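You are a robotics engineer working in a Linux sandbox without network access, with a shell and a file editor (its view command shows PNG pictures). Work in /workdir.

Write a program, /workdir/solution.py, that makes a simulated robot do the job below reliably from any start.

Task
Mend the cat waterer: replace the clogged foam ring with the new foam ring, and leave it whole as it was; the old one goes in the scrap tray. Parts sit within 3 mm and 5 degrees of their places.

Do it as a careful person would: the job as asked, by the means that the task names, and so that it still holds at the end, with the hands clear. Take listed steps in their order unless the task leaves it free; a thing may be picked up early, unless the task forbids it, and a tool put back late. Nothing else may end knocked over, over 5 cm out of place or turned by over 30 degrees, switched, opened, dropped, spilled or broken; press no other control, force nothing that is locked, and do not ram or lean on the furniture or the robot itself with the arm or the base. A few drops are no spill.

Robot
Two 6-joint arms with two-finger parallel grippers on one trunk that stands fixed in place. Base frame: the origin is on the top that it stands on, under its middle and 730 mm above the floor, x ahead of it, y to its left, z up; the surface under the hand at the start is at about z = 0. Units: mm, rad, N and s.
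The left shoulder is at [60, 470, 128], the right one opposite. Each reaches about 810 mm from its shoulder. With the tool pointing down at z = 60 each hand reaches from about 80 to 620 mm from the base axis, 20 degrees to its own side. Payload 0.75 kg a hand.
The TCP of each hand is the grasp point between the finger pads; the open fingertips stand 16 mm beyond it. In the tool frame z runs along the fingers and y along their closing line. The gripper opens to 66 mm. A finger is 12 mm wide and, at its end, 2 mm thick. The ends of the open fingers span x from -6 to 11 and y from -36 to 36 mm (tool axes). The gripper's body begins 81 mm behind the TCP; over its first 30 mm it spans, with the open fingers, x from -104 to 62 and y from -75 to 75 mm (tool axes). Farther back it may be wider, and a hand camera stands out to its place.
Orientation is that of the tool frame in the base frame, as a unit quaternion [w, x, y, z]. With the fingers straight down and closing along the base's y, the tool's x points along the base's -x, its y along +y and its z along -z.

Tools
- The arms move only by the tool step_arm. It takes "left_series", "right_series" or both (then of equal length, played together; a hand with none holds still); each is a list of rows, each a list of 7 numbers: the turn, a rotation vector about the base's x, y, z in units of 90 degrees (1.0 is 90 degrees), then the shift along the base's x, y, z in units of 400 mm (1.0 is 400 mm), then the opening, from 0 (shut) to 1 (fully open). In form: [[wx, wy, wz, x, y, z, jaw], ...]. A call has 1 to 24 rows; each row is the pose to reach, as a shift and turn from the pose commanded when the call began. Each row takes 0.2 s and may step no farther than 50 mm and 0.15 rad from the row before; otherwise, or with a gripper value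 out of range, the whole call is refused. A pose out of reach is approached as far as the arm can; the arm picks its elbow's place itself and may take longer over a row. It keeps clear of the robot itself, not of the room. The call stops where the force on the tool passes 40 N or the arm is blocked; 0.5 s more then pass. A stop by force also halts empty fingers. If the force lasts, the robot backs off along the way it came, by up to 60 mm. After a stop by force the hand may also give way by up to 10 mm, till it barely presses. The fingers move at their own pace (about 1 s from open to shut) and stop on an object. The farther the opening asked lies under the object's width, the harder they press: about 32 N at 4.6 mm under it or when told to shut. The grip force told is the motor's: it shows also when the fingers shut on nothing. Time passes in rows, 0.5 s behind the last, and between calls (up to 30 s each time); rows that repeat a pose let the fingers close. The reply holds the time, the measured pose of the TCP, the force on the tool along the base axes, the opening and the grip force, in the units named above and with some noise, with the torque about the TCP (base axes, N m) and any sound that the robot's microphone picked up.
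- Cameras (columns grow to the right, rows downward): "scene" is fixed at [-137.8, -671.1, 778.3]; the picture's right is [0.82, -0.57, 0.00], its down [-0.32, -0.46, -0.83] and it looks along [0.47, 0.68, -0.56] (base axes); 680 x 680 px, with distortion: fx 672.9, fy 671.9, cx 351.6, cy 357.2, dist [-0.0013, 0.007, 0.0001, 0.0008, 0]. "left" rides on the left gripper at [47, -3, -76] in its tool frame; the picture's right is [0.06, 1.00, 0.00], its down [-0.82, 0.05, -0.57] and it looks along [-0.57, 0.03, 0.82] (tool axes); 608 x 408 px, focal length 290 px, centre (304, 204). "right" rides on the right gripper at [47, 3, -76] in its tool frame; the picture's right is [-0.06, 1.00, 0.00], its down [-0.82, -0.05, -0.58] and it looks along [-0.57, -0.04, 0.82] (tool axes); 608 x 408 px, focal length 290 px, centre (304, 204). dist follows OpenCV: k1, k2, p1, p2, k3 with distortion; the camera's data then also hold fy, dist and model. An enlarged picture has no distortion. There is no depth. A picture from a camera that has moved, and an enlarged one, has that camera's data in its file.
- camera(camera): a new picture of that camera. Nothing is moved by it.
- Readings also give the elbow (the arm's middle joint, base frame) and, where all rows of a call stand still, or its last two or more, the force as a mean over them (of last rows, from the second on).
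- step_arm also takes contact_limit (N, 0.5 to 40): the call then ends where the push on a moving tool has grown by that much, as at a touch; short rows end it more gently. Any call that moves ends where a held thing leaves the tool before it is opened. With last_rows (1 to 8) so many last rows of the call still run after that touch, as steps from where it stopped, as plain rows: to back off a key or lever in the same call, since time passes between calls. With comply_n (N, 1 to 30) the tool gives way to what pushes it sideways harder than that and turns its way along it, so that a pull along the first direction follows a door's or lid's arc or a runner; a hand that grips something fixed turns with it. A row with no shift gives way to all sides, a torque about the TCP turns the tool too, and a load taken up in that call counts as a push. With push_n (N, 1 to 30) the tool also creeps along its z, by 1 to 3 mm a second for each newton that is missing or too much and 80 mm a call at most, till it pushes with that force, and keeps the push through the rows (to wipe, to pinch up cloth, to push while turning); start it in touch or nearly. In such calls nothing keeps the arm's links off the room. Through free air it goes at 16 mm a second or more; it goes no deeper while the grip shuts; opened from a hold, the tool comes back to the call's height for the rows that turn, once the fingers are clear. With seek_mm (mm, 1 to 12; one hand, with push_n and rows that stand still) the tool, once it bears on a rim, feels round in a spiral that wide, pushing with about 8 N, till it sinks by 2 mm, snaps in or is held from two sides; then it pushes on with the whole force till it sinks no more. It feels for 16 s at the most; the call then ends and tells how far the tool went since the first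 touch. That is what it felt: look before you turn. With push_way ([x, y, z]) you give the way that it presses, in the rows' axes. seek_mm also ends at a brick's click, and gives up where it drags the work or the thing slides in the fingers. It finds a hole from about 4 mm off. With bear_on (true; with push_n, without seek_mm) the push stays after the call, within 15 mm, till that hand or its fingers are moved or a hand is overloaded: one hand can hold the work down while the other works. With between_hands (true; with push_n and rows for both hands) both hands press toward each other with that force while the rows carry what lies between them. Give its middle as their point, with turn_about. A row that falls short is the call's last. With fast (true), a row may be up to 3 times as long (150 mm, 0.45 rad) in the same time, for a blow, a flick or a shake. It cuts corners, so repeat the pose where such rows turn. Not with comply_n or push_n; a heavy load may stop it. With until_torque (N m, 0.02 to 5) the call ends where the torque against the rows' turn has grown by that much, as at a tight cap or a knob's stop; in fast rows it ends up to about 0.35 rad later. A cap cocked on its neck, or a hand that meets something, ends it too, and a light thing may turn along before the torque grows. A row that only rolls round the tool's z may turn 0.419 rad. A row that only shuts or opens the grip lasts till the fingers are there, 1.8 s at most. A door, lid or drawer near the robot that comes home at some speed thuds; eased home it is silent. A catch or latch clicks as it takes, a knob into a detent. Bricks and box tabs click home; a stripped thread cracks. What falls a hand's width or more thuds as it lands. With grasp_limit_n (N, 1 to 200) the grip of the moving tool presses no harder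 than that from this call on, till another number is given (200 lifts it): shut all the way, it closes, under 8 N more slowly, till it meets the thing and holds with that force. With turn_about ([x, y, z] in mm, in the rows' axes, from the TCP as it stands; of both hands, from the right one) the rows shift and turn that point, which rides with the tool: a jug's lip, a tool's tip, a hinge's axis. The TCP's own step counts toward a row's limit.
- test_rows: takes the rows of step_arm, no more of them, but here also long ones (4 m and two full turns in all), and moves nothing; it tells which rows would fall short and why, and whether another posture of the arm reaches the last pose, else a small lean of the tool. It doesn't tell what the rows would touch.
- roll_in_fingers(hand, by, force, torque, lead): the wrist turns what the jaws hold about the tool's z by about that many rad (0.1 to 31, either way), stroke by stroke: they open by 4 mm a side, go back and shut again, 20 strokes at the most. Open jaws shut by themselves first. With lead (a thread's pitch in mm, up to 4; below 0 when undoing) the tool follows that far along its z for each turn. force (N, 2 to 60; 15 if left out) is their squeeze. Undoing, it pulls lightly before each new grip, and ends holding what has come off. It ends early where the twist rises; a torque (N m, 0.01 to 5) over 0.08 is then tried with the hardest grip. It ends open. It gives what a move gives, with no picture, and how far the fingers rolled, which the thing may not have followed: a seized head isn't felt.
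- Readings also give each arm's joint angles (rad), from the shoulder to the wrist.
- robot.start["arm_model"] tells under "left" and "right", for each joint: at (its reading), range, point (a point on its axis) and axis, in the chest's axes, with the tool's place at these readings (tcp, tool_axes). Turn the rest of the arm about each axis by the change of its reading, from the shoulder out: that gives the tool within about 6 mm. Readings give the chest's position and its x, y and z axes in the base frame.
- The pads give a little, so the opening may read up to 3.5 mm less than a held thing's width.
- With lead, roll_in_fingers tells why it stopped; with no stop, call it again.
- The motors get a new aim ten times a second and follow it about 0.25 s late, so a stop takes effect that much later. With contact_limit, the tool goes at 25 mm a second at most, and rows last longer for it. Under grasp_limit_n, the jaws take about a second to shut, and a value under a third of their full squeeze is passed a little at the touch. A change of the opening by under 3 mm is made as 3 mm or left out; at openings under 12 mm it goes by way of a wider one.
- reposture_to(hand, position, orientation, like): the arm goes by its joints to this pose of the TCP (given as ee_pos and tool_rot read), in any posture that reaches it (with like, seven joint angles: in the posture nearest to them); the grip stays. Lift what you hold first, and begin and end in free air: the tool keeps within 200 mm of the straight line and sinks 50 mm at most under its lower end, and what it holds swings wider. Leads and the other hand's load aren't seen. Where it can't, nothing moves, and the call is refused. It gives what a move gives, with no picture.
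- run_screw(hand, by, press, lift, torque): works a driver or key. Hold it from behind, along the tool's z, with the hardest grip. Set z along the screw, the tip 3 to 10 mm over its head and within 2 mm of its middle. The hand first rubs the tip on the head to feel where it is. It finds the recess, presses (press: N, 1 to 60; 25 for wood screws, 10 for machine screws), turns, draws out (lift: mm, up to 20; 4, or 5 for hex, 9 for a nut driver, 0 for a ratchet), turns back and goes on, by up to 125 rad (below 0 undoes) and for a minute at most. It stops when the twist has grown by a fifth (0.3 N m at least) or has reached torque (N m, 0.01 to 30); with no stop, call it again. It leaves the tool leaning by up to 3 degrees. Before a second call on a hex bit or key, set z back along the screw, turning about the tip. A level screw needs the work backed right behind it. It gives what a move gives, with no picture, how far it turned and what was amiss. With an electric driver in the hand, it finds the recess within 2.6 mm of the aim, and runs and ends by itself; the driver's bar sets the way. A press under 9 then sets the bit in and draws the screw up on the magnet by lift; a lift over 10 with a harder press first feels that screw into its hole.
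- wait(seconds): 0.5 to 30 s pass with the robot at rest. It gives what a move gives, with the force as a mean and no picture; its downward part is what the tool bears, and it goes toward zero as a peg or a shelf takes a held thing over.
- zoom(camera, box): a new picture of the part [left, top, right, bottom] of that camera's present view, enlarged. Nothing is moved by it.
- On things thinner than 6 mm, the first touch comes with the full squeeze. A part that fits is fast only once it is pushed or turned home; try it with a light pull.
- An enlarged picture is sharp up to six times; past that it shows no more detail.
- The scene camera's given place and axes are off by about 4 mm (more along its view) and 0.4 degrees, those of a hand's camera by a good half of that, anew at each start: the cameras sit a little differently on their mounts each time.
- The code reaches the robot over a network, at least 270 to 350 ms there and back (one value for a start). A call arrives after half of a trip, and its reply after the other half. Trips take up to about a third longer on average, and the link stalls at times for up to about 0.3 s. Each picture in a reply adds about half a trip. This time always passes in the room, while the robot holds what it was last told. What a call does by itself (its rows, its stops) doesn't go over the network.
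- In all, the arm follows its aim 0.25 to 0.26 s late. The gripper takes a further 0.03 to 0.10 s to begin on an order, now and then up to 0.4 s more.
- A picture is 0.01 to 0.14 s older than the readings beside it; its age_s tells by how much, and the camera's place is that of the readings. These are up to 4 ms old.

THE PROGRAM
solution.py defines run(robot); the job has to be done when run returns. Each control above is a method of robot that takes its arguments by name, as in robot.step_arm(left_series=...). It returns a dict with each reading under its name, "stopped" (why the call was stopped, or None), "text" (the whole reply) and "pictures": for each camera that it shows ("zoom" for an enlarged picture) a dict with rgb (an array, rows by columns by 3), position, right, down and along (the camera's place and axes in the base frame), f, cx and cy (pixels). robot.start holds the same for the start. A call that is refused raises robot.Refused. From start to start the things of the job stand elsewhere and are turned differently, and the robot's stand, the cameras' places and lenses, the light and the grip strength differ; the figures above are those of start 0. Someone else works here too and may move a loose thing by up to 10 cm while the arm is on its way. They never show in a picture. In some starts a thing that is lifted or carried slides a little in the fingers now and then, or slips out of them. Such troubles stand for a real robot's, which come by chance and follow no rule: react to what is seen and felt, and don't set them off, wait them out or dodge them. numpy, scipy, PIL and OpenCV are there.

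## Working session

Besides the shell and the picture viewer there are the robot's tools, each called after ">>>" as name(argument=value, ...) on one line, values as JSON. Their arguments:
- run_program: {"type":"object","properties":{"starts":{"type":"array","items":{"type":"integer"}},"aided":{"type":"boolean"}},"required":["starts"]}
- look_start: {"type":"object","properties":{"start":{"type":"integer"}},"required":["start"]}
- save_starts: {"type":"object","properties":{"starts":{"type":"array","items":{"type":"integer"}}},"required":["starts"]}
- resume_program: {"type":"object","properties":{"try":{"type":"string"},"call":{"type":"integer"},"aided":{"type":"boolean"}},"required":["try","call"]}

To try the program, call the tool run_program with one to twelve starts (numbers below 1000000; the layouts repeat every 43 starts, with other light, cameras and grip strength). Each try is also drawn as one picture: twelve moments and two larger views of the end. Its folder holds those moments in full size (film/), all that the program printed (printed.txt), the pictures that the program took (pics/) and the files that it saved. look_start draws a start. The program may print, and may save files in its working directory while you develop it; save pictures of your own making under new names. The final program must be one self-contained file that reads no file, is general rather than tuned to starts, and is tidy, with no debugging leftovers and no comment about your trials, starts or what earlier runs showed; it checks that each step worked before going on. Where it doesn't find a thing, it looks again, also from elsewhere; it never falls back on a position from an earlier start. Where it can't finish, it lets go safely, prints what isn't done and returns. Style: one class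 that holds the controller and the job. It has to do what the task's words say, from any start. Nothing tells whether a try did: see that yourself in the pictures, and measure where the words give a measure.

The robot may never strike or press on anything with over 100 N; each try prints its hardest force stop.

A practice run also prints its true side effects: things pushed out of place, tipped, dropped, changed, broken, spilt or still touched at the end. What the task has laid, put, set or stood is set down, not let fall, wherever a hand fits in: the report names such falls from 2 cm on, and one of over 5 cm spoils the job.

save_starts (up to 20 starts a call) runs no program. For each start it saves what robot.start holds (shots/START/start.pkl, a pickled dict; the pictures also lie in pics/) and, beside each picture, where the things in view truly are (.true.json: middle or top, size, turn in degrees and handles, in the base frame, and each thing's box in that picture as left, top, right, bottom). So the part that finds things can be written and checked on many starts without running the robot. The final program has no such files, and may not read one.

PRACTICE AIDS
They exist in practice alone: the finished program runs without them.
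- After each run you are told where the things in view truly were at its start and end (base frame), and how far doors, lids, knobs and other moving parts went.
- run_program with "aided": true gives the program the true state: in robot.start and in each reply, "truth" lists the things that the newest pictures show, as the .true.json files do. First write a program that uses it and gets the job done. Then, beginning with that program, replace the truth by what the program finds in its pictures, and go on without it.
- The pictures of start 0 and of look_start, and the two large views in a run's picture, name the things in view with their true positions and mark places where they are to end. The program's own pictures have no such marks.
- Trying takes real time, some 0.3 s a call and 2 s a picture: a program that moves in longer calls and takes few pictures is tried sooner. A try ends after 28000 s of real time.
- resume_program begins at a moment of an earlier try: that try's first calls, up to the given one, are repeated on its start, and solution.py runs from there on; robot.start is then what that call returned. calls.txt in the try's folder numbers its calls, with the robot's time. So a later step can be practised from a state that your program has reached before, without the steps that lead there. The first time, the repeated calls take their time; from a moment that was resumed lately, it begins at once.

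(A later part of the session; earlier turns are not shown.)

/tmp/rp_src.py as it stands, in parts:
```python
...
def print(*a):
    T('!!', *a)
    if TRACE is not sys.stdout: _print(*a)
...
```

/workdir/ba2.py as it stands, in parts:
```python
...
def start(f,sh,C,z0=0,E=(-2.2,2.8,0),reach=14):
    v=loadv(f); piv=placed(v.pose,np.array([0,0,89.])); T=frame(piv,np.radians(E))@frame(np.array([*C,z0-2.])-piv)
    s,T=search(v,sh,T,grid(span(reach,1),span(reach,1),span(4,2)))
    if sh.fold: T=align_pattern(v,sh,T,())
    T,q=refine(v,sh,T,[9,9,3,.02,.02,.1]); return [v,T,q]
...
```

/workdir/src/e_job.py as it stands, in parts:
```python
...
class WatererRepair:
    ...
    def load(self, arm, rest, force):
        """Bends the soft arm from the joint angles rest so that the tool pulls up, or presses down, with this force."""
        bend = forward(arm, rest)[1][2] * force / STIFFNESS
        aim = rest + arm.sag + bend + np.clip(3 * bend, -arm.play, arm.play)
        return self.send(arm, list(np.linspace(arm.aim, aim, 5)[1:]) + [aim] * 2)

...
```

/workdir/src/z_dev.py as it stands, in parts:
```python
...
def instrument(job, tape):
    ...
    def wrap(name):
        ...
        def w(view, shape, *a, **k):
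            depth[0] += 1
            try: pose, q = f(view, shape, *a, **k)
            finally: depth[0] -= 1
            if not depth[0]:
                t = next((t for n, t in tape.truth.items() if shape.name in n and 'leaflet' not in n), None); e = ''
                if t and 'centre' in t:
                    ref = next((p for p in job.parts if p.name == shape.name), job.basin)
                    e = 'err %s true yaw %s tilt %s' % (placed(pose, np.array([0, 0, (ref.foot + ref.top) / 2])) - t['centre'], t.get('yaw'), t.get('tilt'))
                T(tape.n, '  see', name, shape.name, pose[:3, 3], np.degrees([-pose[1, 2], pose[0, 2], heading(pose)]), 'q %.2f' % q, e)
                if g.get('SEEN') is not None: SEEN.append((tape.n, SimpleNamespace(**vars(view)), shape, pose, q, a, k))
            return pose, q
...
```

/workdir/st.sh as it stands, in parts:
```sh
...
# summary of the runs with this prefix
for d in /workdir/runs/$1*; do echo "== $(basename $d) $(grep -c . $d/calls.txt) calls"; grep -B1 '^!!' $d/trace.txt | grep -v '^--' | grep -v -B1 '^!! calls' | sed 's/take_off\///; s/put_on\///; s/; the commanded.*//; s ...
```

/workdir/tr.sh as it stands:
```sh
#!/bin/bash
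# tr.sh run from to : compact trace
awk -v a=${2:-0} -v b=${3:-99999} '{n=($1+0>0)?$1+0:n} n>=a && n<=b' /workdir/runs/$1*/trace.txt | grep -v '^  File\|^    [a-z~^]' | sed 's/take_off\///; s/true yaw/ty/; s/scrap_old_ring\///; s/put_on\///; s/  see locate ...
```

>>> run_program(starts=[2,3,4,5,7,8,9,10], aided=true)

```text
start 2: the program ran to its end; ended at 565 s after 312 calls; force stops 0; side effects: none; picture: runs/026_start2/film.png
truly, at the start (base frame, mm): new foam ring middle [229.0, -66.0, 25.0], turned 131.0 degrees; filter tray middle [360.0, 150.0, 77.0], turned -90.0 degrees; carbon filter middle [360.0, 150.0, 77.0], turned -90.0 degrees; steel top middle [360.0, 150.0, 91.0], turned -90.0 degrees; riser tube middle [360.0, 150.0, 90.0], turned -90.0 degrees; flower spout middle [360.0, 150.0, 131.0], turned -90.0 degrees; scrap top [310.0, 420.0, 13.0], turned -90.0 degrees; scrap tray middle [310.0, 420.0, 22.0], turned -90.0 degrees; red shorts middle [304.0, -429.0, 34.0], its own corners (two of the hem, then the upper outer ends) [[258.0, -419.0, 1.0], [267.0, -548.0, 1.0], [371.0, -547.0, 5.0], [397.0, -399.0, 2.0]], the middle of its top edge [324.0, -505.0, 1.0], 18% lying open; waterer basin middle [360.0, 150.0, 44.0], turned -90.0 degrees; grey project board middle [360.0, 150.0, 5.0], turned -90.0 degrees; address label middle [240.0, 660.0, 77.0], turned -90.0 degrees; label feeder middle [266.0, 660.0, 40.0], turned -90.0 degrees; cat waterer leaflet middle [657.0, 150.0, 133.0], turned -90.0 degrees
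truly, at the end (base frame, mm): filter tray middle [360.0, 151.0, 77.0], turned -91.0 degrees; carbon filter middle [360.0, 151.0, 77.0], turned -91.0 degrees; steel top middle [361.0, 152.0, 91.0], turned -91.0 degrees; flower spout middle [359.0, 152.0, 131.0], turned -90.0 degrees; clogged foam ring middle [311.0, 418.0, 29.0], turned -89.0 degrees; scrap top [310.0, 420.0, 13.0], turned -90.0 degrees; scrap tray middle [310.0, 420.0, 22.0], turned -90.0 degrees; red shorts middle [304.0, -429.0, 34.0], its own corners (two of the hem, then the upper outer ends) [[258.0, -419.0, 1.0], [267.0, -548.0, 1.0], [371.0, -547.0, 5.0], [397.0, -399.0, 2.0]], the middle of its top edge [324.0, -505.0, 1.0], 18% lying open; waterer basin middle [359.0, 152.0, 44.0], turned -91.0 degrees; grey project board middle [360.0, 150.0, 5.0], turned -90.0 degrees; address label middle [240.0, 660.0, 77.0], turned -90.0 degrees; label feeder middle [266.0, 660.0, 40.0], turned -90.0 degrees
The waterer is mended.
calls 312 time 565.1

start 3: the program ran to its end; ended at 563 s after 298 calls; force stops 0; side effects: none; picture: runs/026_start3/film.png
truly, at the start (base frame, mm): new foam ring middle [230.0, -92.0, 25.0], turned 138.0 degrees; filter tray middle [360.0, 150.0, 77.0], turned -90.0 degrees; carbon filter middle [360.0, 150.0, 77.0], turned -90.0 degrees; steel top middle [360.0, 150.0, 91.0], turned -90.0 degrees; riser tube middle [360.0, 150.0, 90.0], turned -90.0 degrees; flower spout middle [360.0, 150.0, 131.0], turned -90.0 degrees; scrap top [310.0, 420.0, 13.0], turned -90.0 degrees; red shorts middle [304.0, -429.0, 34.0], its own corners (two of the hem, then the upper outer ends) [[258.0, -419.0, 1.0], [267.0, -548.0, 1.0], [371.0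, -547.0, 5.0], [397.0, -399.0, 2.0]], the middle of its top edge [324.0, -505.0, 1.0], 18% lying open; waterer basin middle [360.0, 150.0, 44.0], turned -90.0 degrees; scrap tray middle [310.0, 420.0, 22.0], turned -90.0 degrees; grey project board middle [360.0, 150.0, 5.0], turned -90.0 degrees; address label middle [240.0, 660.0, 77.0], turned -90.0 degrees
truly, at the end (base frame, mm): filter tray middle [357.0, 152.0, 77.0], turned -89.0 degrees; carbon filter middle [358.0, 153.0, 77.0], turned -90.0 degrees; steel top middle [358.0, 153.0, 91.0], turned -90.0 degrees; flower spout middle [358.0, 153.0, 131.0], turned -90.0 degrees; clogged foam ring middle [308.0, 417.0, 29.0], turned -93.0 degrees; scrap top [310.0, 420.0, 13.0], turned -90.0 degrees; red shorts middle [304.0, -429.0, 34.0], its own corners (two of the hem, then the upper outer ends) [[258.0, -419.0, 1.0], [267.0, -548.0, 1.0], [371.0, -547.0, 5.0], [397.0, -399.0, 2.0]], the middle of its top edge [324.0, -505.0, 1.0], 18% lying open; waterer basin middle [358.0, 153.0, 44.0], turned -90.0 degrees; scrap tray middle [310.0, 420.0, 22.0], turned -90.0 degrees; grey project board middle [360.0, 150.0, 5.0], turned -90.0 degrees
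The waterer is mended.
calls 298 time 563.0

start 4: the program ran to its end; ended at 567 s after 308 calls; force stops 0; side effects: none; picture: runs/026_start4/film.png
truly, at the start (base frame, mm): new foam ring middle [247.0, 18.0, 25.0], turned 178.0 degrees; filter tray middle [360.0, 150.0, 77.0], turned -90.0 degrees; carbon filter middle [360.0, 150.0, 77.0], turned -90.0 degrees; steel top middle [360.0, 150.0, 91.0], turned -90.0 degrees; riser tube middle [360.0, 150.0, 90.0], turned -90.0 degrees; flower spout middle [360.0, 150.0, 131.0], turned -90.0 degrees; scrap top [310.0, 420.0, 13.0], turned -90.0 degrees; scrap tray middle [310.0, 420.0, 22.0], turned -90.0 degrees; red shorts middle [304.0, -429.0, 34.0], its own corners (two of the hem, then the upper outer ends) [[258.0, -419.0, 1.0], [267.0, -548.0, 1.0], [371.0, -547.0, 5.0], [397.0, -399.0, 2.0]], the middle of its top edge [324.0, -505.0, 1.0], 18% lying open; waterer basin middle [360.0, 150.0, 44.0], turned -90.0 degrees; grey project board middle [360.0, 150.0, 5.0], turned -90.0 degrees; address label middle [240.0, 660.0, 77.0], turned -90.0 degrees; label feeder middle [266.0, 660.0, 40.0], turned -90.0 degrees; cat waterer leaflet middle [657.0, 150.0, 133.0], turned -90.0 degrees; toy fish middle [97.0, 615.0, 13.0], turned -5.0 degrees
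truly, at the end (base frame, mm): filter tray middle [361.0, 152.0, 77.0], turned -88.0 degrees; carbon filter middle [361.0, 151.0, 77.0], turned -92.0 degrees; steel top middle [362.0, 151.0, 91.0], turned -90.0 degrees; flower spout middle [361.0, 153.0, 131.0], turned -90.0 degrees; clogged foam ring middle [311.0, 420.0, 29.0], turned -90.0 degrees; scrap top [310.0, 420.0, 13.0], turned -90.0 degrees; scrap tray middle [310.0, 420.0, 22.0], turned -90.0 degrees; red shorts middle [304.0, -429.0, 34.0], its own corners (two of the hem, then the upper outer ends) [[258.0, -419.0, 1.0], [267.0, -548.0, 1.0], [371.0, -547.0, 5.0], [397.0, -399.0, 2.0]], the middle of its top edge [324.0, -505.0, 1.0], 18% lying open; waterer basin middle [361.0, 153.0, 44.0], turned -90.0 degrees; grey project board middle [360.0, 150.0, 5.0], turned -90.0 degrees; address label middle [240.0, 660.0, 77.0], turned -90.0 degrees; label feeder middle [266.0, 660.0, 40.0], turned -90.0 degrees; cat waterer leaflet middle [657.0, 150.0, 133.0], turned -90.0 degrees
The filter tray slipped from the fingers.
The waterer is mended.
calls 308 time 566.7

start 5: the program ran to its end; ended at 629 s after 338 calls; force stops 0; side effects: none; picture: runs/026_start5/film.png
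truly, at the start (base frame, mm): new foam ring middle [232.0, -107.0, 25.0], turned 72.0 degrees; filter tray middle [360.0, 150.0, 77.0], turned -90.0 degrees; carbon filter middle [360.0, 150.0, 77.0], turned -90.0 degrees; steel top middle [360.0, 150.0, 91.0], turned -90.0 degrees; riser tube middle [360.0, 150.0, 90.0], turned -90.0 degrees; flower spout middle [360.0, 150.0, 131.0], turned -90.0 degrees; scrap top [310.0, 420.0, 13.0], turned -90.0 degrees; scrap tray middle [310.0, 420.0, 22.0], turned -90.0 degrees; red shorts middle [304.0, -429.0, 34.0], its own corners (two of the hem, then the upper outer ends) [[258.0, -419.0, 1.0], [267.0, -548.0, 1.0], [371.0, -547.0, 5.0], [397.0, -399.0, 2.0]], the middle of its top edge [324.0, -505.0, 1.0], 18% lying open; waterer basin middle [360.0, 150.0, 44.0], turned -90.0 degrees; grey project board middle [360.0, 150.0, 5.0], turned -90.0 degrees; address label middle [240.0, 660.0, 77.0], turned -90.0 degrees; label feeder middle [266.0, 660.0, 40.0], turned -90.0 degrees; cat waterer leaflet middle [657.0, 150.0, 133.0], turned -90.0 degrees; toy fish middle [97.0, 615.0, 13.0], turned -5.0 degrees
truly, at the end (base frame, mm): filter tray middle [362.0, 150.0, 77.0], turned -90.0 degrees; carbon filter middle [362.0, 150.0, 77.0], turned -90.0 degrees; steel top middle [363.0, 149.0, 91.0], turned -90.0 degrees; flower spout middle [361.0, 149.0, 131.0], turned -90.0 degrees; clogged foam ring middle [312.0, 418.0, 29.0], turned -92.0 degrees; scrap top [310.0, 420.0, 13.0], turned -90.0 degrees; scrap tray middle [310.0, 420.0, 22.0], turned -90.0 degrees; red shorts middle [304.0, -429.0, 34.0], its own corners (two of the hem, then the upper outer ends) [[258.0, -419.0, 1.0], [267.0, -548.0, 1.0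], [371.0, -547.0, 5.0], [397.0, -399.0, 2.0]], the middle of its top edge [324.0, -505.0, 1.0], 18% lying open; waterer basin middle [361.0, 149.0, 44.0], turned -92.0 degrees; grey project board middle [360.0, 150.0, 5.0], turned -90.0 degrees; address label middle [240.0, 660.0, 77.0], turned -90.0 degrees; label feeder middle [266.0, 660.0, 40.0], turned -90.0 degrees; cat waterer leaflet middle [657.0, 150.0, 133.0], turned -90.0 degrees; toy fish middle [97.0, 615.0, 13.0], turned -5.0 degrees
The riser tube is no longer where it was.
The waterer is mended.
calls 338 time 628.6

start 7: the program ran to its end; ended at 512 s after 267 calls; force stops 0; side effects: none; picture: runs/026_start7/film.png
truly, at the start (base frame, mm): new foam ring middle [245.0, -12.0, 25.0], turned -108.0 degrees; filter tray middle [360.0, 150.0, 77.0], turned -90.0 degrees; carbon filter middle [360.0, 150.0, 77.0], turned -90.0 degrees; steel top middle [360.0, 150.0, 91.0], turned -90.0 degrees; riser tube middle [360.0, 150.0, 90.0], turned -90.0 degrees; flower spout middle [360.0, 150.0, 131.0], turned -90.0 degrees; scrap top [310.0, 420.0, 13.0], turned -90.0 degrees; red shorts middle [304.0, -429.0, 34.0], its own corners (two of the hem, then the upper outer ends) [[258.0, -419.0, 1.0], [267.0, -548.0, 1.0], [371.0, -547.0, 5.0], [397.0, -399.0, 2.0]], the middle of its top edge [324.0, -505.0, 1.0], 18% lying open; scrap tray middle [310.0, 420.0, 22.0], turned -90.0 degrees; waterer basin middle [360.0, 150.0, 44.0], turned -90.0 degrees; grey project board middle [360.0, 150.0, 5.0], turned -90.0 degrees; address label middle [240.0, 660.0, 77.0], turned -90.0 degrees; label feeder middle [266.0, 660.0, 40.0], turned -90.0 degrees; toy fish middle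 [97.0, 615.0, 13.0], turned -5.0 degrees
truly, at the end (base frame, mm): filter tray middle [361.0, 150.0, 77.0], turned -90.0 degrees; carbon filter middle [361.0, 152.0, 77.0], turned -90.0 degrees; steel top middle [362.0, 151.0, 91.0], turned -90.0 degrees; flower spout middle [361.0, 151.0, 131.0], turned -90.0 degrees; clogged foam ring middle [310.0, 420.0, 29.0], turned -90.0 degrees; scrap top [310.0, 420.0, 13.0], turned -90.0 degrees; red shorts middle [304.0, -429.0, 34.0], its own corners (two of the hem, then the upper outer ends) [[258.0, -419.0, 1.0], [267.0, -548.0, 1.0], [371.0, -547.0, 5.0], [397.0, -399.0, 2.0]], the middle of its top edge [324.0, -505.0, 1.0], 18% lying open; scrap tray middle [310.0, 420.0, 22.0], turned -90.0 degrees; waterer basin middle [361.0, 151.0, 44.0], turned -90.0 degrees; grey project board middle [360.0, 150.0, 5.0], turned -90.0 degrees; address label middle [240.0, 660.0, 77.0], turned -90.0 degrees; label feeder middle [266.0, 660.0, 40.0], turned -90.0 degrees
The waterer is mended.
calls 267 time 511.6

start 8: the program ran to its end; ended at 586 s after 309 calls; force stops 0; side effects: none; picture: runs/026_start8/film.png
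truly, at the start (base frame, mm): new foam ring middle [281.0, -93.0, 25.0], turned -105.0 degrees; filter tray middle [360.0, 150.0, 77.0], turned -90.0 degrees; carbon filter middle [360.0, 150.0, 77.0], turned -90.0 degrees; steel top middle [360.0, 150.0, 91.0], turned -90.0 degrees; riser tube middle [360.0, 150.0, 90.0], turned -90.0 degrees; flower spout middle [360.0, 150.0, 131.0], turned -90.0 degrees; scrap top [310.0, 420.0, 13.0], turned -90.0 degrees; scrap tray middle [310.0, 420.0, 22.0], turned -90.0 degrees; red shorts middle [304.0, -429.0, 34.0], its own corners (two of the hem, then the upper outer ends) [[258.0, -419.0, 1.0], [267.0, -548.0, 1.0], [371.0, -547.0, 5.0], [397.0, -399.0, 2.0]], the middle of its top edge [324.0, -505.0, 1.0], 18% lying open; waterer basin middle [360.0, 150.0, 44.0], turned -90.0 degrees; grey project board middle [360.0, 150.0, 5.0], turned -90.0 degrees; cat waterer leaflet middle [657.0, 150.0, 133.0], turned -90.0 degrees; address label middle [240.0, 660.0, 77.0], turned -90.0 degrees; label feeder middle [266.0, 660.0, 40.0], turned -90.0 degrees
truly, at the end (base frame, mm): filter tray middle [361.0, 150.0, 77.0], turned -89.0 degrees; carbon filter middle [361.0, 150.0, 77.0], turned -89.0 degrees; steel top middle [361.0, 149.0, 91.0], turned -90.0 degrees; flower spout middle [361.0, 150.0, 131.0], turned -90.0 degrees; clogged foam ring middle [309.0, 419.0, 29.0], turned -89.0 degrees; scrap top [310.0, 420.0, 13.0], turned -90.0 degrees; scrap tray middle [310.0, 420.0, 22.0], turned -90.0 degrees; red shorts middle [304.0, -429.0, 34.0], its own corners (two of the hem, then the upper outer ends) [[258.0, -419.0, 1.0], [267.0, -548.0, 1.0], [371.0, -547.0, 5.0], [397.0, -399.0, 2.0]], the middle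 of its top edge [324.0, -505.0, 1.0], 18% lying open; waterer basin middle [361.0, 150.0, 44.0], turned -90.0 degrees; grey project board middle [360.0, 150.0, 5.0], turned -90.0 degrees; cat waterer leaflet middle [657.0, 150.0, 133.0], turned -90.0 degrees; address label middle [240.0, 660.0, 77.0], turned -90.0 degrees; label feeder middle [266.0, 660.0, 40.0], turned -90.0 degrees
The waterer is mended.
calls 309 time 585.3

start 9: the program ran to its end; ended at 615 s after 330 calls; force stops 0; side effects: none; picture: runs/026_start9/film.png
truly, at the start (base frame, mm): new foam ring middle [262.0, -53.0, 25.0], turned -179.0 degrees; filter tray middle [360.0, 150.0, 77.0], turned -90.0 degrees; carbon filter middle [360.0, 150.0, 77.0], turned -90.0 degrees; steel top middle [360.0, 150.0, 91.0], turned -90.0 degrees; riser tube middle [360.0, 150.0, 90.0], turned -90.0 degrees; flower spout middle [360.0, 150.0, 131.0], turned -90.0 degrees; scrap top [310.0, 420.0, 13.0], turned -90.0 degrees; red shorts middle [304.0, -429.0, 34.0], its own corners (two of the hem, then the upper outer ends) [[258.0, -419.0, 1.0], [267.0, -548.0, 1.0], [371.0, -547.0, 5.0], [397.0, -399.0, 2.0]], the middle of its top edge [324.0, -505.0, 1.0], 18% lying open; scrap tray middle [310.0, 420.0, 22.0], turned -90.0 degrees; waterer basin middle [360.0, 150.0, 44.0], turned -90.0 degrees; grey project board middle [360.0, 150.0, 5.0], turned -90.0 degrees; address label middle [240.0, 660.0, 77.0], turned -90.0 degrees
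truly, at the end (base frame, mm): filter tray middle [361.0, 150.0, 77.0], turned -90.0 degrees; carbon filter middle [361.0, 151.0, 77.0], turned -90.0 degrees; steel top middle [361.0, 149.0, 91.0], turned -90.0 degrees; flower spout middle [360.0, 150.0, 131.0], turned -90.0 degrees; clogged foam ring middle [308.0, 421.0, 29.0], turned -90.0 degrees; scrap top [310.0, 420.0, 13.0], turned -90.0 degrees; red shorts middle [304.0, -429.0, 34.0], its own corners (two of the hem, then the upper outer ends) [[258.0, -419.0, 1.0], [267.0, -548.0, 1.0], [371.0, -547.0, 5.0], [397.0, -399.0, 2.0]], the middle of its top edge [324.0, -505.0, 1.0], 18% lying open; scrap tray middle [310.0, 420.0, 22.0], turned -90.0 degrees; waterer basin middle [360.0, 150.0, 44.0], turned -90.0 degrees; grey project board middle [360.0, 150.0, 5.0], turned -90.0 degrees; address label middle [240.0, 660.0, 77.0], turned -90.0 degrees
The fingers met something on their way round the carbon filter.
The steel top slipped from the fingers.
The waterer is mended.
calls 330 time 614.8

start 10: the program ran to its end; ended at 562 s after 298 calls; force stops 0; side effects: none; picture: runs/026_start10/film.png
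truly, at the start (base frame, mm): new foam ring middle [248.0, -3.0, 25.0], turned 36.0 degrees; filter tray middle [360.0, 200.0, 77.0], turned -90.0 degrees; carbon filter middle [360.0, 200.0, 77.0], turned -90.0 degrees; steel top middle [360.0, 200.0, 91.0], turned -90.0 degrees; flower spout middle [360.0, 200.0, 131.0], turned -90.0 degrees; scrap top [310.0, 470.0, 13.0], turned -90.0 degrees; scrap tray middle [310.0, 470.0, 22.0], turned -90.0 degrees; red shorts middle [304.0, -379.0, 34.0], its own corners (two of the hem, then the upper outer ends) [[258.0, -369.0, 1.0], [267.0, -498.0, 1.0], [371.0, -497.0, 5.0], [397.0, -349.0, 2.0]], the middle of its top edge [324.0, -455.0, 1.0], 18% lying open; address label middle [240.0, 710.0, 77.0], turned -90.0 degrees; label feeder middle [266.0, 710.0, 40.0], turned -90.0 degrees; waterer basin middle [360.0, 200.0, 44.0], turned -90.0 degrees; toy fish middle [97.0, 665.0, 13.0], turned -5.0 degrees; grey project board middle [360.0, 200.0, 5.0], turned -90.0 degrees; treat box middle [98.0, 755.0, 18.0], turned -87.0 degrees
truly, at the end (base frame, mm): filter tray middle [360.0, 200.0, 77.0], turned -90.0 degrees; carbon filter middle [361.0, 202.0, 77.0], turned -90.0 degrees; steel top middle [361.0, 201.0, 91.0], turned -90.0 degrees; flower spout middle [360.0, 200.0, 131.0], turned -89.0 degrees; clogged foam ring middle [308.0, 469.0, 29.0], turned -90.0 degrees; scrap top [310.0, 470.0, 13.0], turned -90.0 degrees; scrap tray middle [310.0, 470.0, 22.0], turned -90.0 degrees; red shorts middle [304.0, -379.0, 34.0], its own corners (two of the hem, then the upper outer ends) [[258.0, -369.0, 1.0], [267.0, -498.0, 1.0], [371.0, -497.0, 5.0], [397.0, -349.0, 2.0]], the middle of its top edge [324.0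, -455.0, 1.0], 18% lying open; address label middle [240.0, 710.0, 77.0], turned -90.0 degrees; label feeder middle [266.0, 710.0, 40.0], turned -90.0 degrees; waterer basin middle [360.0, 200.0, 44.0], turned -90.0 degrees; toy fish middle [97.0, 665.0, 13.0], turned -5.0 degrees; grey project board middle [360.0, 200.0, 5.0], turned -90.0 degrees
The flower spout is no longer where it was.
The waterer is mended.
calls 298 time 562.1
```

```bash
cd /workdir && cat > ev.py <<'EOF'
"""last true place of each part relative to the basin, from aided logs"""
import sys,glob,pickle,numpy as np
Z={'new foam ring':31,'riser tube':90,'filter tray':77,'carbon filter':77,'steel top':91,'flower spout':131}
for d in sorted(glob.glob('runs/'+sys.argv[1]+'*')):
    log=pickle.load(open(d+'/log.pkl','rb')); last={}; b=None
    for n,(name,kw,r) in enumerate(log):
        if not r['pictures']: continue
        T={t['name']:t for t in r.get('truth') or []}
        if 'waterer basin' in T: b=np.array(T['waterer basin']['centre'])
        for k in Z:
            if k in T: last[k]=(np.array(T[k]['centre'])-[b[0],b[1],Z[k]],T[k].get('tilt'),n)
    print(d[5:],' '.join('%s %s t%s'%(k.split()[-2][:4],','.join('%d'%x for x in last[k][0]),last[k][1]) for k in Z if k in last))
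EOF
python3 ev.py 025; python3 ev.py 026; for s in 4 9 5 10; do echo "== $s"; grep -B4 -A5 '^!! The.*\(slipped\|longer\|met some\)' runs/026_start$s/trace.txt | grep -v '^--' | sed 's/take_off\///; s/put_on\///; s/; the commanded.*//; s/  see locate/ see/; s/  see refine/ ref/; s/true yaw/ty/; s/  */ /g; s/\[ /[/g' | cut -c1-170; done
```

```text
025_start0 foam 0,1,0 t0 rise 0,0,0 t0 filt 1,1,0 t0 carb -1,0,0 t0 stee -1,-1,0 t0 flow 0,0,0 t0
025_start1 foam 0,0,0 t0 rise 0,0,0 t0 filt 0,0,0 t0 carb 0,2,0 t0 stee -2,2,0 t0 flow 0,0,0 t0
025_start39 foam 0,-1,0 t0 rise 0,0,0 t0 filt 0,0,0 t0 carb -1,2,0 t0 stee -1,2,0 t0 flow 0,0,0 t0
025_start6 foam 0,0,0 t0 rise 0,0,0 t0 filt 0,0,0 t0 carb 0,1,0 t0 stee -1,1,0 t0 flow 0,0,0 t0
026_start10 foam -1,1,0 t0 rise 0,0,0 t0 filt 0,0,0 t0 carb 1,2,0 t0 stee 1,1,0 t0 flow 0,0,0 t0
026_start2 foam 0,0,0 t0 rise 0,0,0 t0 filt 1,-1,0 t0 carb 1,-1,0 t0 stee 2,0,0 t0 flow 0,0,0 t0
026_start3 foam 0,0,0 t0 rise 0,0,0 t0 filt -1,-1,0 t0 carb 0,0,0 t0 stee 0,0,0 t0 flow 0,0,0 t0
026_start4 foam 0,0,0 t0 rise 0,0,0 t0 filt 0,-1,0 t0 carb 0,-2,0 t0 stee 1,-2,0 t0 flow 0,0,0 t0
026_start5 foam 0,-1,0 t0 rise 0,0,0 t0 filt 1,1,0 t0 carb 1,1,0 t0 stee 2,0,0 t0 flow 0,0,0 t0
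026_start7 foam -1,0,0 t0 rise 0,0,0 t0 filt 0,-1,0 t0 carb 0,1,0 t0 stee 1,0,0 t0 flow 0,0,0 t0
026_start8 foam -1,1,0 t0 rise 0,0,0 t0 filt 0,0,0 t0 carb 0,0,0 t0 stee 0,-1,0 t0 flow 0,0,0 t0
026_start9 foam 1,-1,0 t0 rise 0,0,0 t0 filt 1,0,0 t0 carb 1,1,0 t0 stee 1,-1,0 t0 flow 0,0,0 t0
== 4
86 L take/settle/move [364.6 155.8 125.7] F [0.8, 0.1, 1.3] gap 52.2 0.0 
87 L take/lower/move [365. 154.6 91.6] F [0.1, -0.4, 1.0] gap 52.2 0.1 
88 L take/set_jaw [364.9 154.8 89.4] F [-0.07, -0.13, 1.93] gap 30.3 31.0 
89 L take/move [365.4 155.8 136.1] F [-0.2, 1.0, -5.3] gap 14.4 30.7 row 7 (left hand): the held thing left the tool; the command
!! The filter tray slipped from the fingers.
90 L withdraw/set_jaw [366.1 155.8 135.8] F [1.19, -0.82, 1.17] gap 34.4 0.1 
91 L withdraw/move [367.9 151.1 193.7] F [0.3, 0.0, -1.8] gap 34.4 0.0 
92 R withdraw/set_jaw [314.4 -179.1 252.3] F [0.32, 0.54, 0.11] gap 65.9 0.1 
93 R withdraw/move [315. -178.9 252.5] F [-0.4, -0.2, 0.4] gap 65.9 0.1 
94 L take/find/travel/move [320.3 154.2 170.6] F [1.7, -1.6, 0.8] gap 65.9 0.0 
== 9
241 L take/settle/move [108.7 130.9 75.2] F [-0.5, -3.7, 0.5] gap 62.1 0.0 
242 L take/settle/move [109.3 132.1 76.2] F [-0.4, 3.1, -2.0] gap 62.1 0.0 
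243 L take/lower/move [111.5 135.4 45.5] F [0.7, -3.4, 5.9] gap 61.6 0.2 row 12 (left hand): touch
244 L take/lower/move [111.5 135.8 45.5] F [0.9, 0.0, 6.5] gap 61.8 0.0 row 2 (left hand): touch
!! The fingers met something on their way round the carbon filter.
245 L withdraw/set_jaw [111.9 135.6 45.7] F [0.0, -1.06, 6.55] gap 65.6 0.0 
246 L withdraw/move [110.6 131.1 186.3] F [1.1, -1.3, -2.6] gap 65.9 0.0 
247 R withdraw/set_jaw [309.2 -168. 234.4] F [-0.42, 0.18, -0.47] gap 65.9 0.0 
248 R withdraw/move [309.4 -168.1 234.4] F [0.7, 1.2, -0.6] gap 65.9 0.0 
249 L find/travel/move [316.7 151.2 178. ] F [-0.1, -0.5, 1.7] gap 65.9 0.0 
279 L take/settle/move [458.5 329.5 76.6] F [-0.3, -0.4, 1.6] gap 65.9 0.1 
280 L take/lower/move [457.2 327.7 39. ] F [0.3, 0.2, 1.8] gap 65.9 0.1 
281 L take/set_jaw [457. 328. 37.6] F [0.42, -0.18, 3.22] gap 53.5 29.6 
282 L take/move [459.1 328.9 133.5] F [0.0, -0.3, -2.1] gap 2.4 0.1 row 10 (left hand): the held thing left the tool; the comman
!! The steel top slipped from the fingers.
283 L withdraw/set_jaw [459.2 329.2 133.6] F [-0.75, 0.51, -0.23] gap 21.9 0.1 
284 L withdraw/move [454.6 339.5 193.5] F [0.6, -0.6, -1.3] gap 21.9 0.1 
285 R withdraw/set_jaw [309.4 -168.2 234.4] F [-0.1, 0.08, -0.45] gap 65.9 0.0 
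286 R withdraw/move [309.4 -168.2 234.4] F [0.1, 0.2, -0.1] gap 65.9 0.0 
287 L find/travel/move [327.9 161.5 184.6] F [0.9, 0.0, 1.5] gap 21.9 0.0 
== 5
192 see riser tube [430.3 480.6 -30.9] [-0. -0.1 -5.7] q 0.76 err [-2.8 0.7 -1.4] ty -92.0 tilt 0
193 L take/move [432.4 475.2 123. ] F [-3.5, 0.4, -0.5] gap 66.0 0.0 
194 see riser tube [444.3 479.6 -30.8] [-0.1 -0. -5.7] q 0.12 err [-47.7 16.7 -1.3] ty -75.0 tilt 0
194 see riser tube [439. 481.6 -22.5] [1. -0.2 -5.7] q 0.10 err [-53.3 17.1 7. ] ty -75.0 tilt 0
!! The riser tube is no longer where it was.
195 L withdraw/set_jaw [432.8 475.3 122.5] F [-3.23, -0.2, -0.23] gap 66.0 0.1 
196 L withdraw/move [434.8 474.2 192.7] F [-0.7, -0.2, -1.7] gap 66.0 0.1 
197 R withdraw/set_jaw [303.3 -174.4 238.1] F [-0.14, 0.04, -0.15] gap 65.8 0.1 
198 R withdraw/move [303.3 -174.4 238. ] F [-1.6, -1.4, -1.6] gap 65.8 0.1 
199 L find/travel/move [313.7 155.6 128.1] F [-0.8, -0.4, 1.7] gap 66.0 0.1 
== 10
262 see flower spout [114.9 115.4 -106.8] [0.2 -0. -1.2] q 0.75 err [-1.1 1. 1.2] ty -90.0 tilt 0
263 L take/move [117.8 117.9 69.5] F [-0.2, 0.1, 1.6] gap 65.9 0.0 
264 see flower spout [114.9 115.4 -106.8] [0.2 -0. -1.2] q 0.00 err [-12.1 92. 1.2] ty -89.0 tilt 0
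264 see flower spout [114.9 115.4 -106.8] [0.2 -0. -1.2] q 0.00 err [-12.1 92. 1.2] ty -89.0 tilt 0
!! The flower spout is no longer where it was.
265 L withdraw/set_jaw [117.9 118. 69.1] F [-0.17, -0.11, 0.99] gap 65.9 0.0 
266 L withdraw/move [118.6 114.7 189.8] F [0.3, -0.2, -1.3] gap 65.9 0.1 
267 R withdraw/set_jaw [316.2 -135.6 251.7] F [-0.77, -0.37, -0.55] gap 65.9 0.1 
268 R withdraw/move [315.3 -135.7 251.3] F [-1.6, -0.6, 0.4] gap 65.9 0.1 
269 L find/travel/move [319.8 193.3 190.7] F [-2.9, 1.5, -1.0] gap 65.9 0.1 
```

```bash
cd /workdir && ./tr.sh 026_start9 234 262 | cut -c1-130; python3 - <<'EOF'
import pickle
st=pickle.load(open('shots/0/start.pkl','rb')); m=st['arm_model']['left']
for k in m: print(k,m[k])
EOF
```

```text
234 L put_in/release [369.7 155.1 148.5] F [-0.2, -0.3, -1.6] gap 52.4 0.0 
235 L put_in/sits/find/travel [323.5 157.5 178.8] F [1.9, -0.6, 1.7] gap 65.9 0.1 
236 see waterer [361.1 155.5 8.8] [-0. 0.1 -10.1] q 0.65 err [0.2 5.5 -0.2] ty -90.0 tilt 0
236 ref waterer [361.6 155.5 8.2] [-0. 0. -10.1] q 0.62 err [0.6 5.5 -0.8] ty -90.0 tilt 0
236 see filter tray [360.8 155.4 9.2] [-0.1 0.1 -10.1] q 0.78 err [-0.1 6.5 0.2] ty -90.0 tilt 0
237 L take/find/travel [73.2 134. 130.2] F [-0.8, -0.2, 1.8] gap 65.9 0.1 
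238 see carbon filter [111.2 130.4 -45.8] [-0.2 -3.7 29.7] q 0.68 err [-1.2 0.7 3.1] ty -90.0 tilt 4
239 L take [107.1 131.7 81.7] F [-1.0, -0.3, 2.6] gap 65.9 0.1 
240 see carbon filter [111.5 130.5 -46.7] [-0.3 -3.6 29.8] q 0.69 err [-0.8 0.8 2.2] ty -90.0 tilt 4
241 L take/settle [108.7 130.9 75.2] F [-0.5, -3.7, 0.5] gap 62.1 0.0 
242 L take/settle [109.3 132.1 76.2] F [-0.4, 3.1, -2.0] gap 62.1 0.0 
243 L take/lower [111.5 135.4 45.5] F [0.7, -3.4, 5.9] gap 61.6 0.2 row 12: touch
244 L take/lower [111.5 135.8 45.5] F [0.9, 0.0, 6.5] gap 61.8 0.0 row 2: touch
!! The fingers met something on their way round the carbon filter.
245 L withdraw/set_jaw [111.9 135.6 45.7] F [0.0, -1.06, 6.55] gap 65.6 0.0 
246 L withdraw [110.6 131.1 186.3] F [1.1, -1.3, -2.6] gap 65.9 0.0 
247 R withdraw/set_jaw [309.2 -168. 234.4] F [-0.42, 0.18, -0.47] gap 65.9 0.0 
248 R withdraw [309.4 -168.1 234.4] F [0.7, 1.2, -0.6] gap 65.9 0.0 
249 L find/travel [316.7 151.2 178. ] F [-0.1, -0.5, 1.7] gap 65.9 0.0 
250 see waterer [360.9 155.3 8.8] [-0. 0. 9.9] q 0.66 err [-0.1 5.3 -0.2] ty -90.0 tilt 0
250 ref waterer [361.5 155.3 8.2] [-0. -0. 9.9] q 0.59 err [0.5 5.3 -0.8] ty -90.0 tilt 0
250 see filter tray [360.6 155.2 9.1] [-0. 0. 9.9] q 0.79 err [-0.3 6.3 0.1] ty -90.0 tilt 0
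251 L take/find/travel [75.5 131.5 131.4] F [-0.3, -0.9, 1.5] gap 65.9 0.1 
252 see carbon filter [104.7 141.7 -48. ] [-1.9 -2.9 1.2] q 0.11 err [33.2 -20. 5.9] ty -93.0 tilt 0
252 see carbon filter [115.8 143.7 -57.9] [-1.4 -4.4 0.3] q 0.14 err [42.7 -18.6 -4.1] ty -93.0 tilt 0
252 see carbon filter [69.8 163.8 -50.3] [-0.3 -2.1 27.7] q 0.43 err [-0.6 0.2 3.7] ty -93.0 tilt 0
252 see carbon filter [67.5 163.8 -50.2] [-0.3 0.2 27.7] q 0.70 err [-0.3 0.1 3.8] ty -93.0 tilt 0
253 L take [70.7 164.5 80.7] F [0.1, -2.7, -0.1] gap 65.9 0.0 
254 see carbon filter [67.1 164.2 -51.2] [-0.4 0.3 27.6] q 0.70 err [-0.6 0.6 2.8] ty -93.0 tilt 0
255 L take/settle [70.9 166.4 69.3] F [-0.5, -0.3, 0.9] gap 61.8 0.0 
256 L take/lower [71.5 166.9 31.8] F [0.1, -0.4, 1.8] gap 61.8 0.0 
257 L take/settle [71.5 164.4 33. ] F [0.3, 3.1, -0.8] gap 61.8 0.2 
258 L take/settle [70.4 166.1 32.1] F [-0.3, -0.8, 0.6] gap 61.8 0.1 
259 L take/set_jaw [69.5 167.3 31.4] F [-0.21, -0.6, 2.83] gap 40.5 30.2 
260 L take [67.2 163.5 173.6] F [0.1, 0.9, -1.3] gap 40.5 30.1 
261 L put_in/insert/travel [360.6 154.7 168.7] F [-2.5, 3.3, -1.9] gap 40.5 30.3 
262 see carbon filter [356.2 147.9 85.8] [-3.1 1.6 26. ] q 0.62 err [0.1 5.6 -0.3] ty -94.0 tilt 4
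at [0.61523, -0.2988, 0.0, 1.45194, -0.0007, 1.99701, 0.61366]
range [[-3.05433, 3.05433], [-1.81514, 1.22173], [0.0, 0.0], [0.03491, 3.10669], [-3.05433, 3.05433], [-1.8326, 2.19911], [-3.05433, 3.05433]]
point [[60.0, 470.0, -48.0], [60.0, 470.0, 0.0], [60.0, 470.0, 0.0], [34.4, 488.1, 304.3], [183.7, 382.6, 385.4], [258.3, 329.9, 426.0], [257.6, 330.4, 321.2]]
axis [[0.0, 0.0, -1.0], [0.5771, 0.8166, 0.0], [0.0, 0.0, 0.0], [0.5771, 0.8166, 0.0], [-0.7465, 0.5275, -0.4056], [0.5769, 0.8168, 0.0007], [0.0066, -0.0055, 1.0]]
slides [False, False, False, False, False, False, False]
tcp [257.0, 331.0, 226.2]
tool_axes [[-1.0, 0.0004, 0.0058], [0.0004, 1.0, 0.0055], [-0.0058, 0.0055, -1.0]]
```

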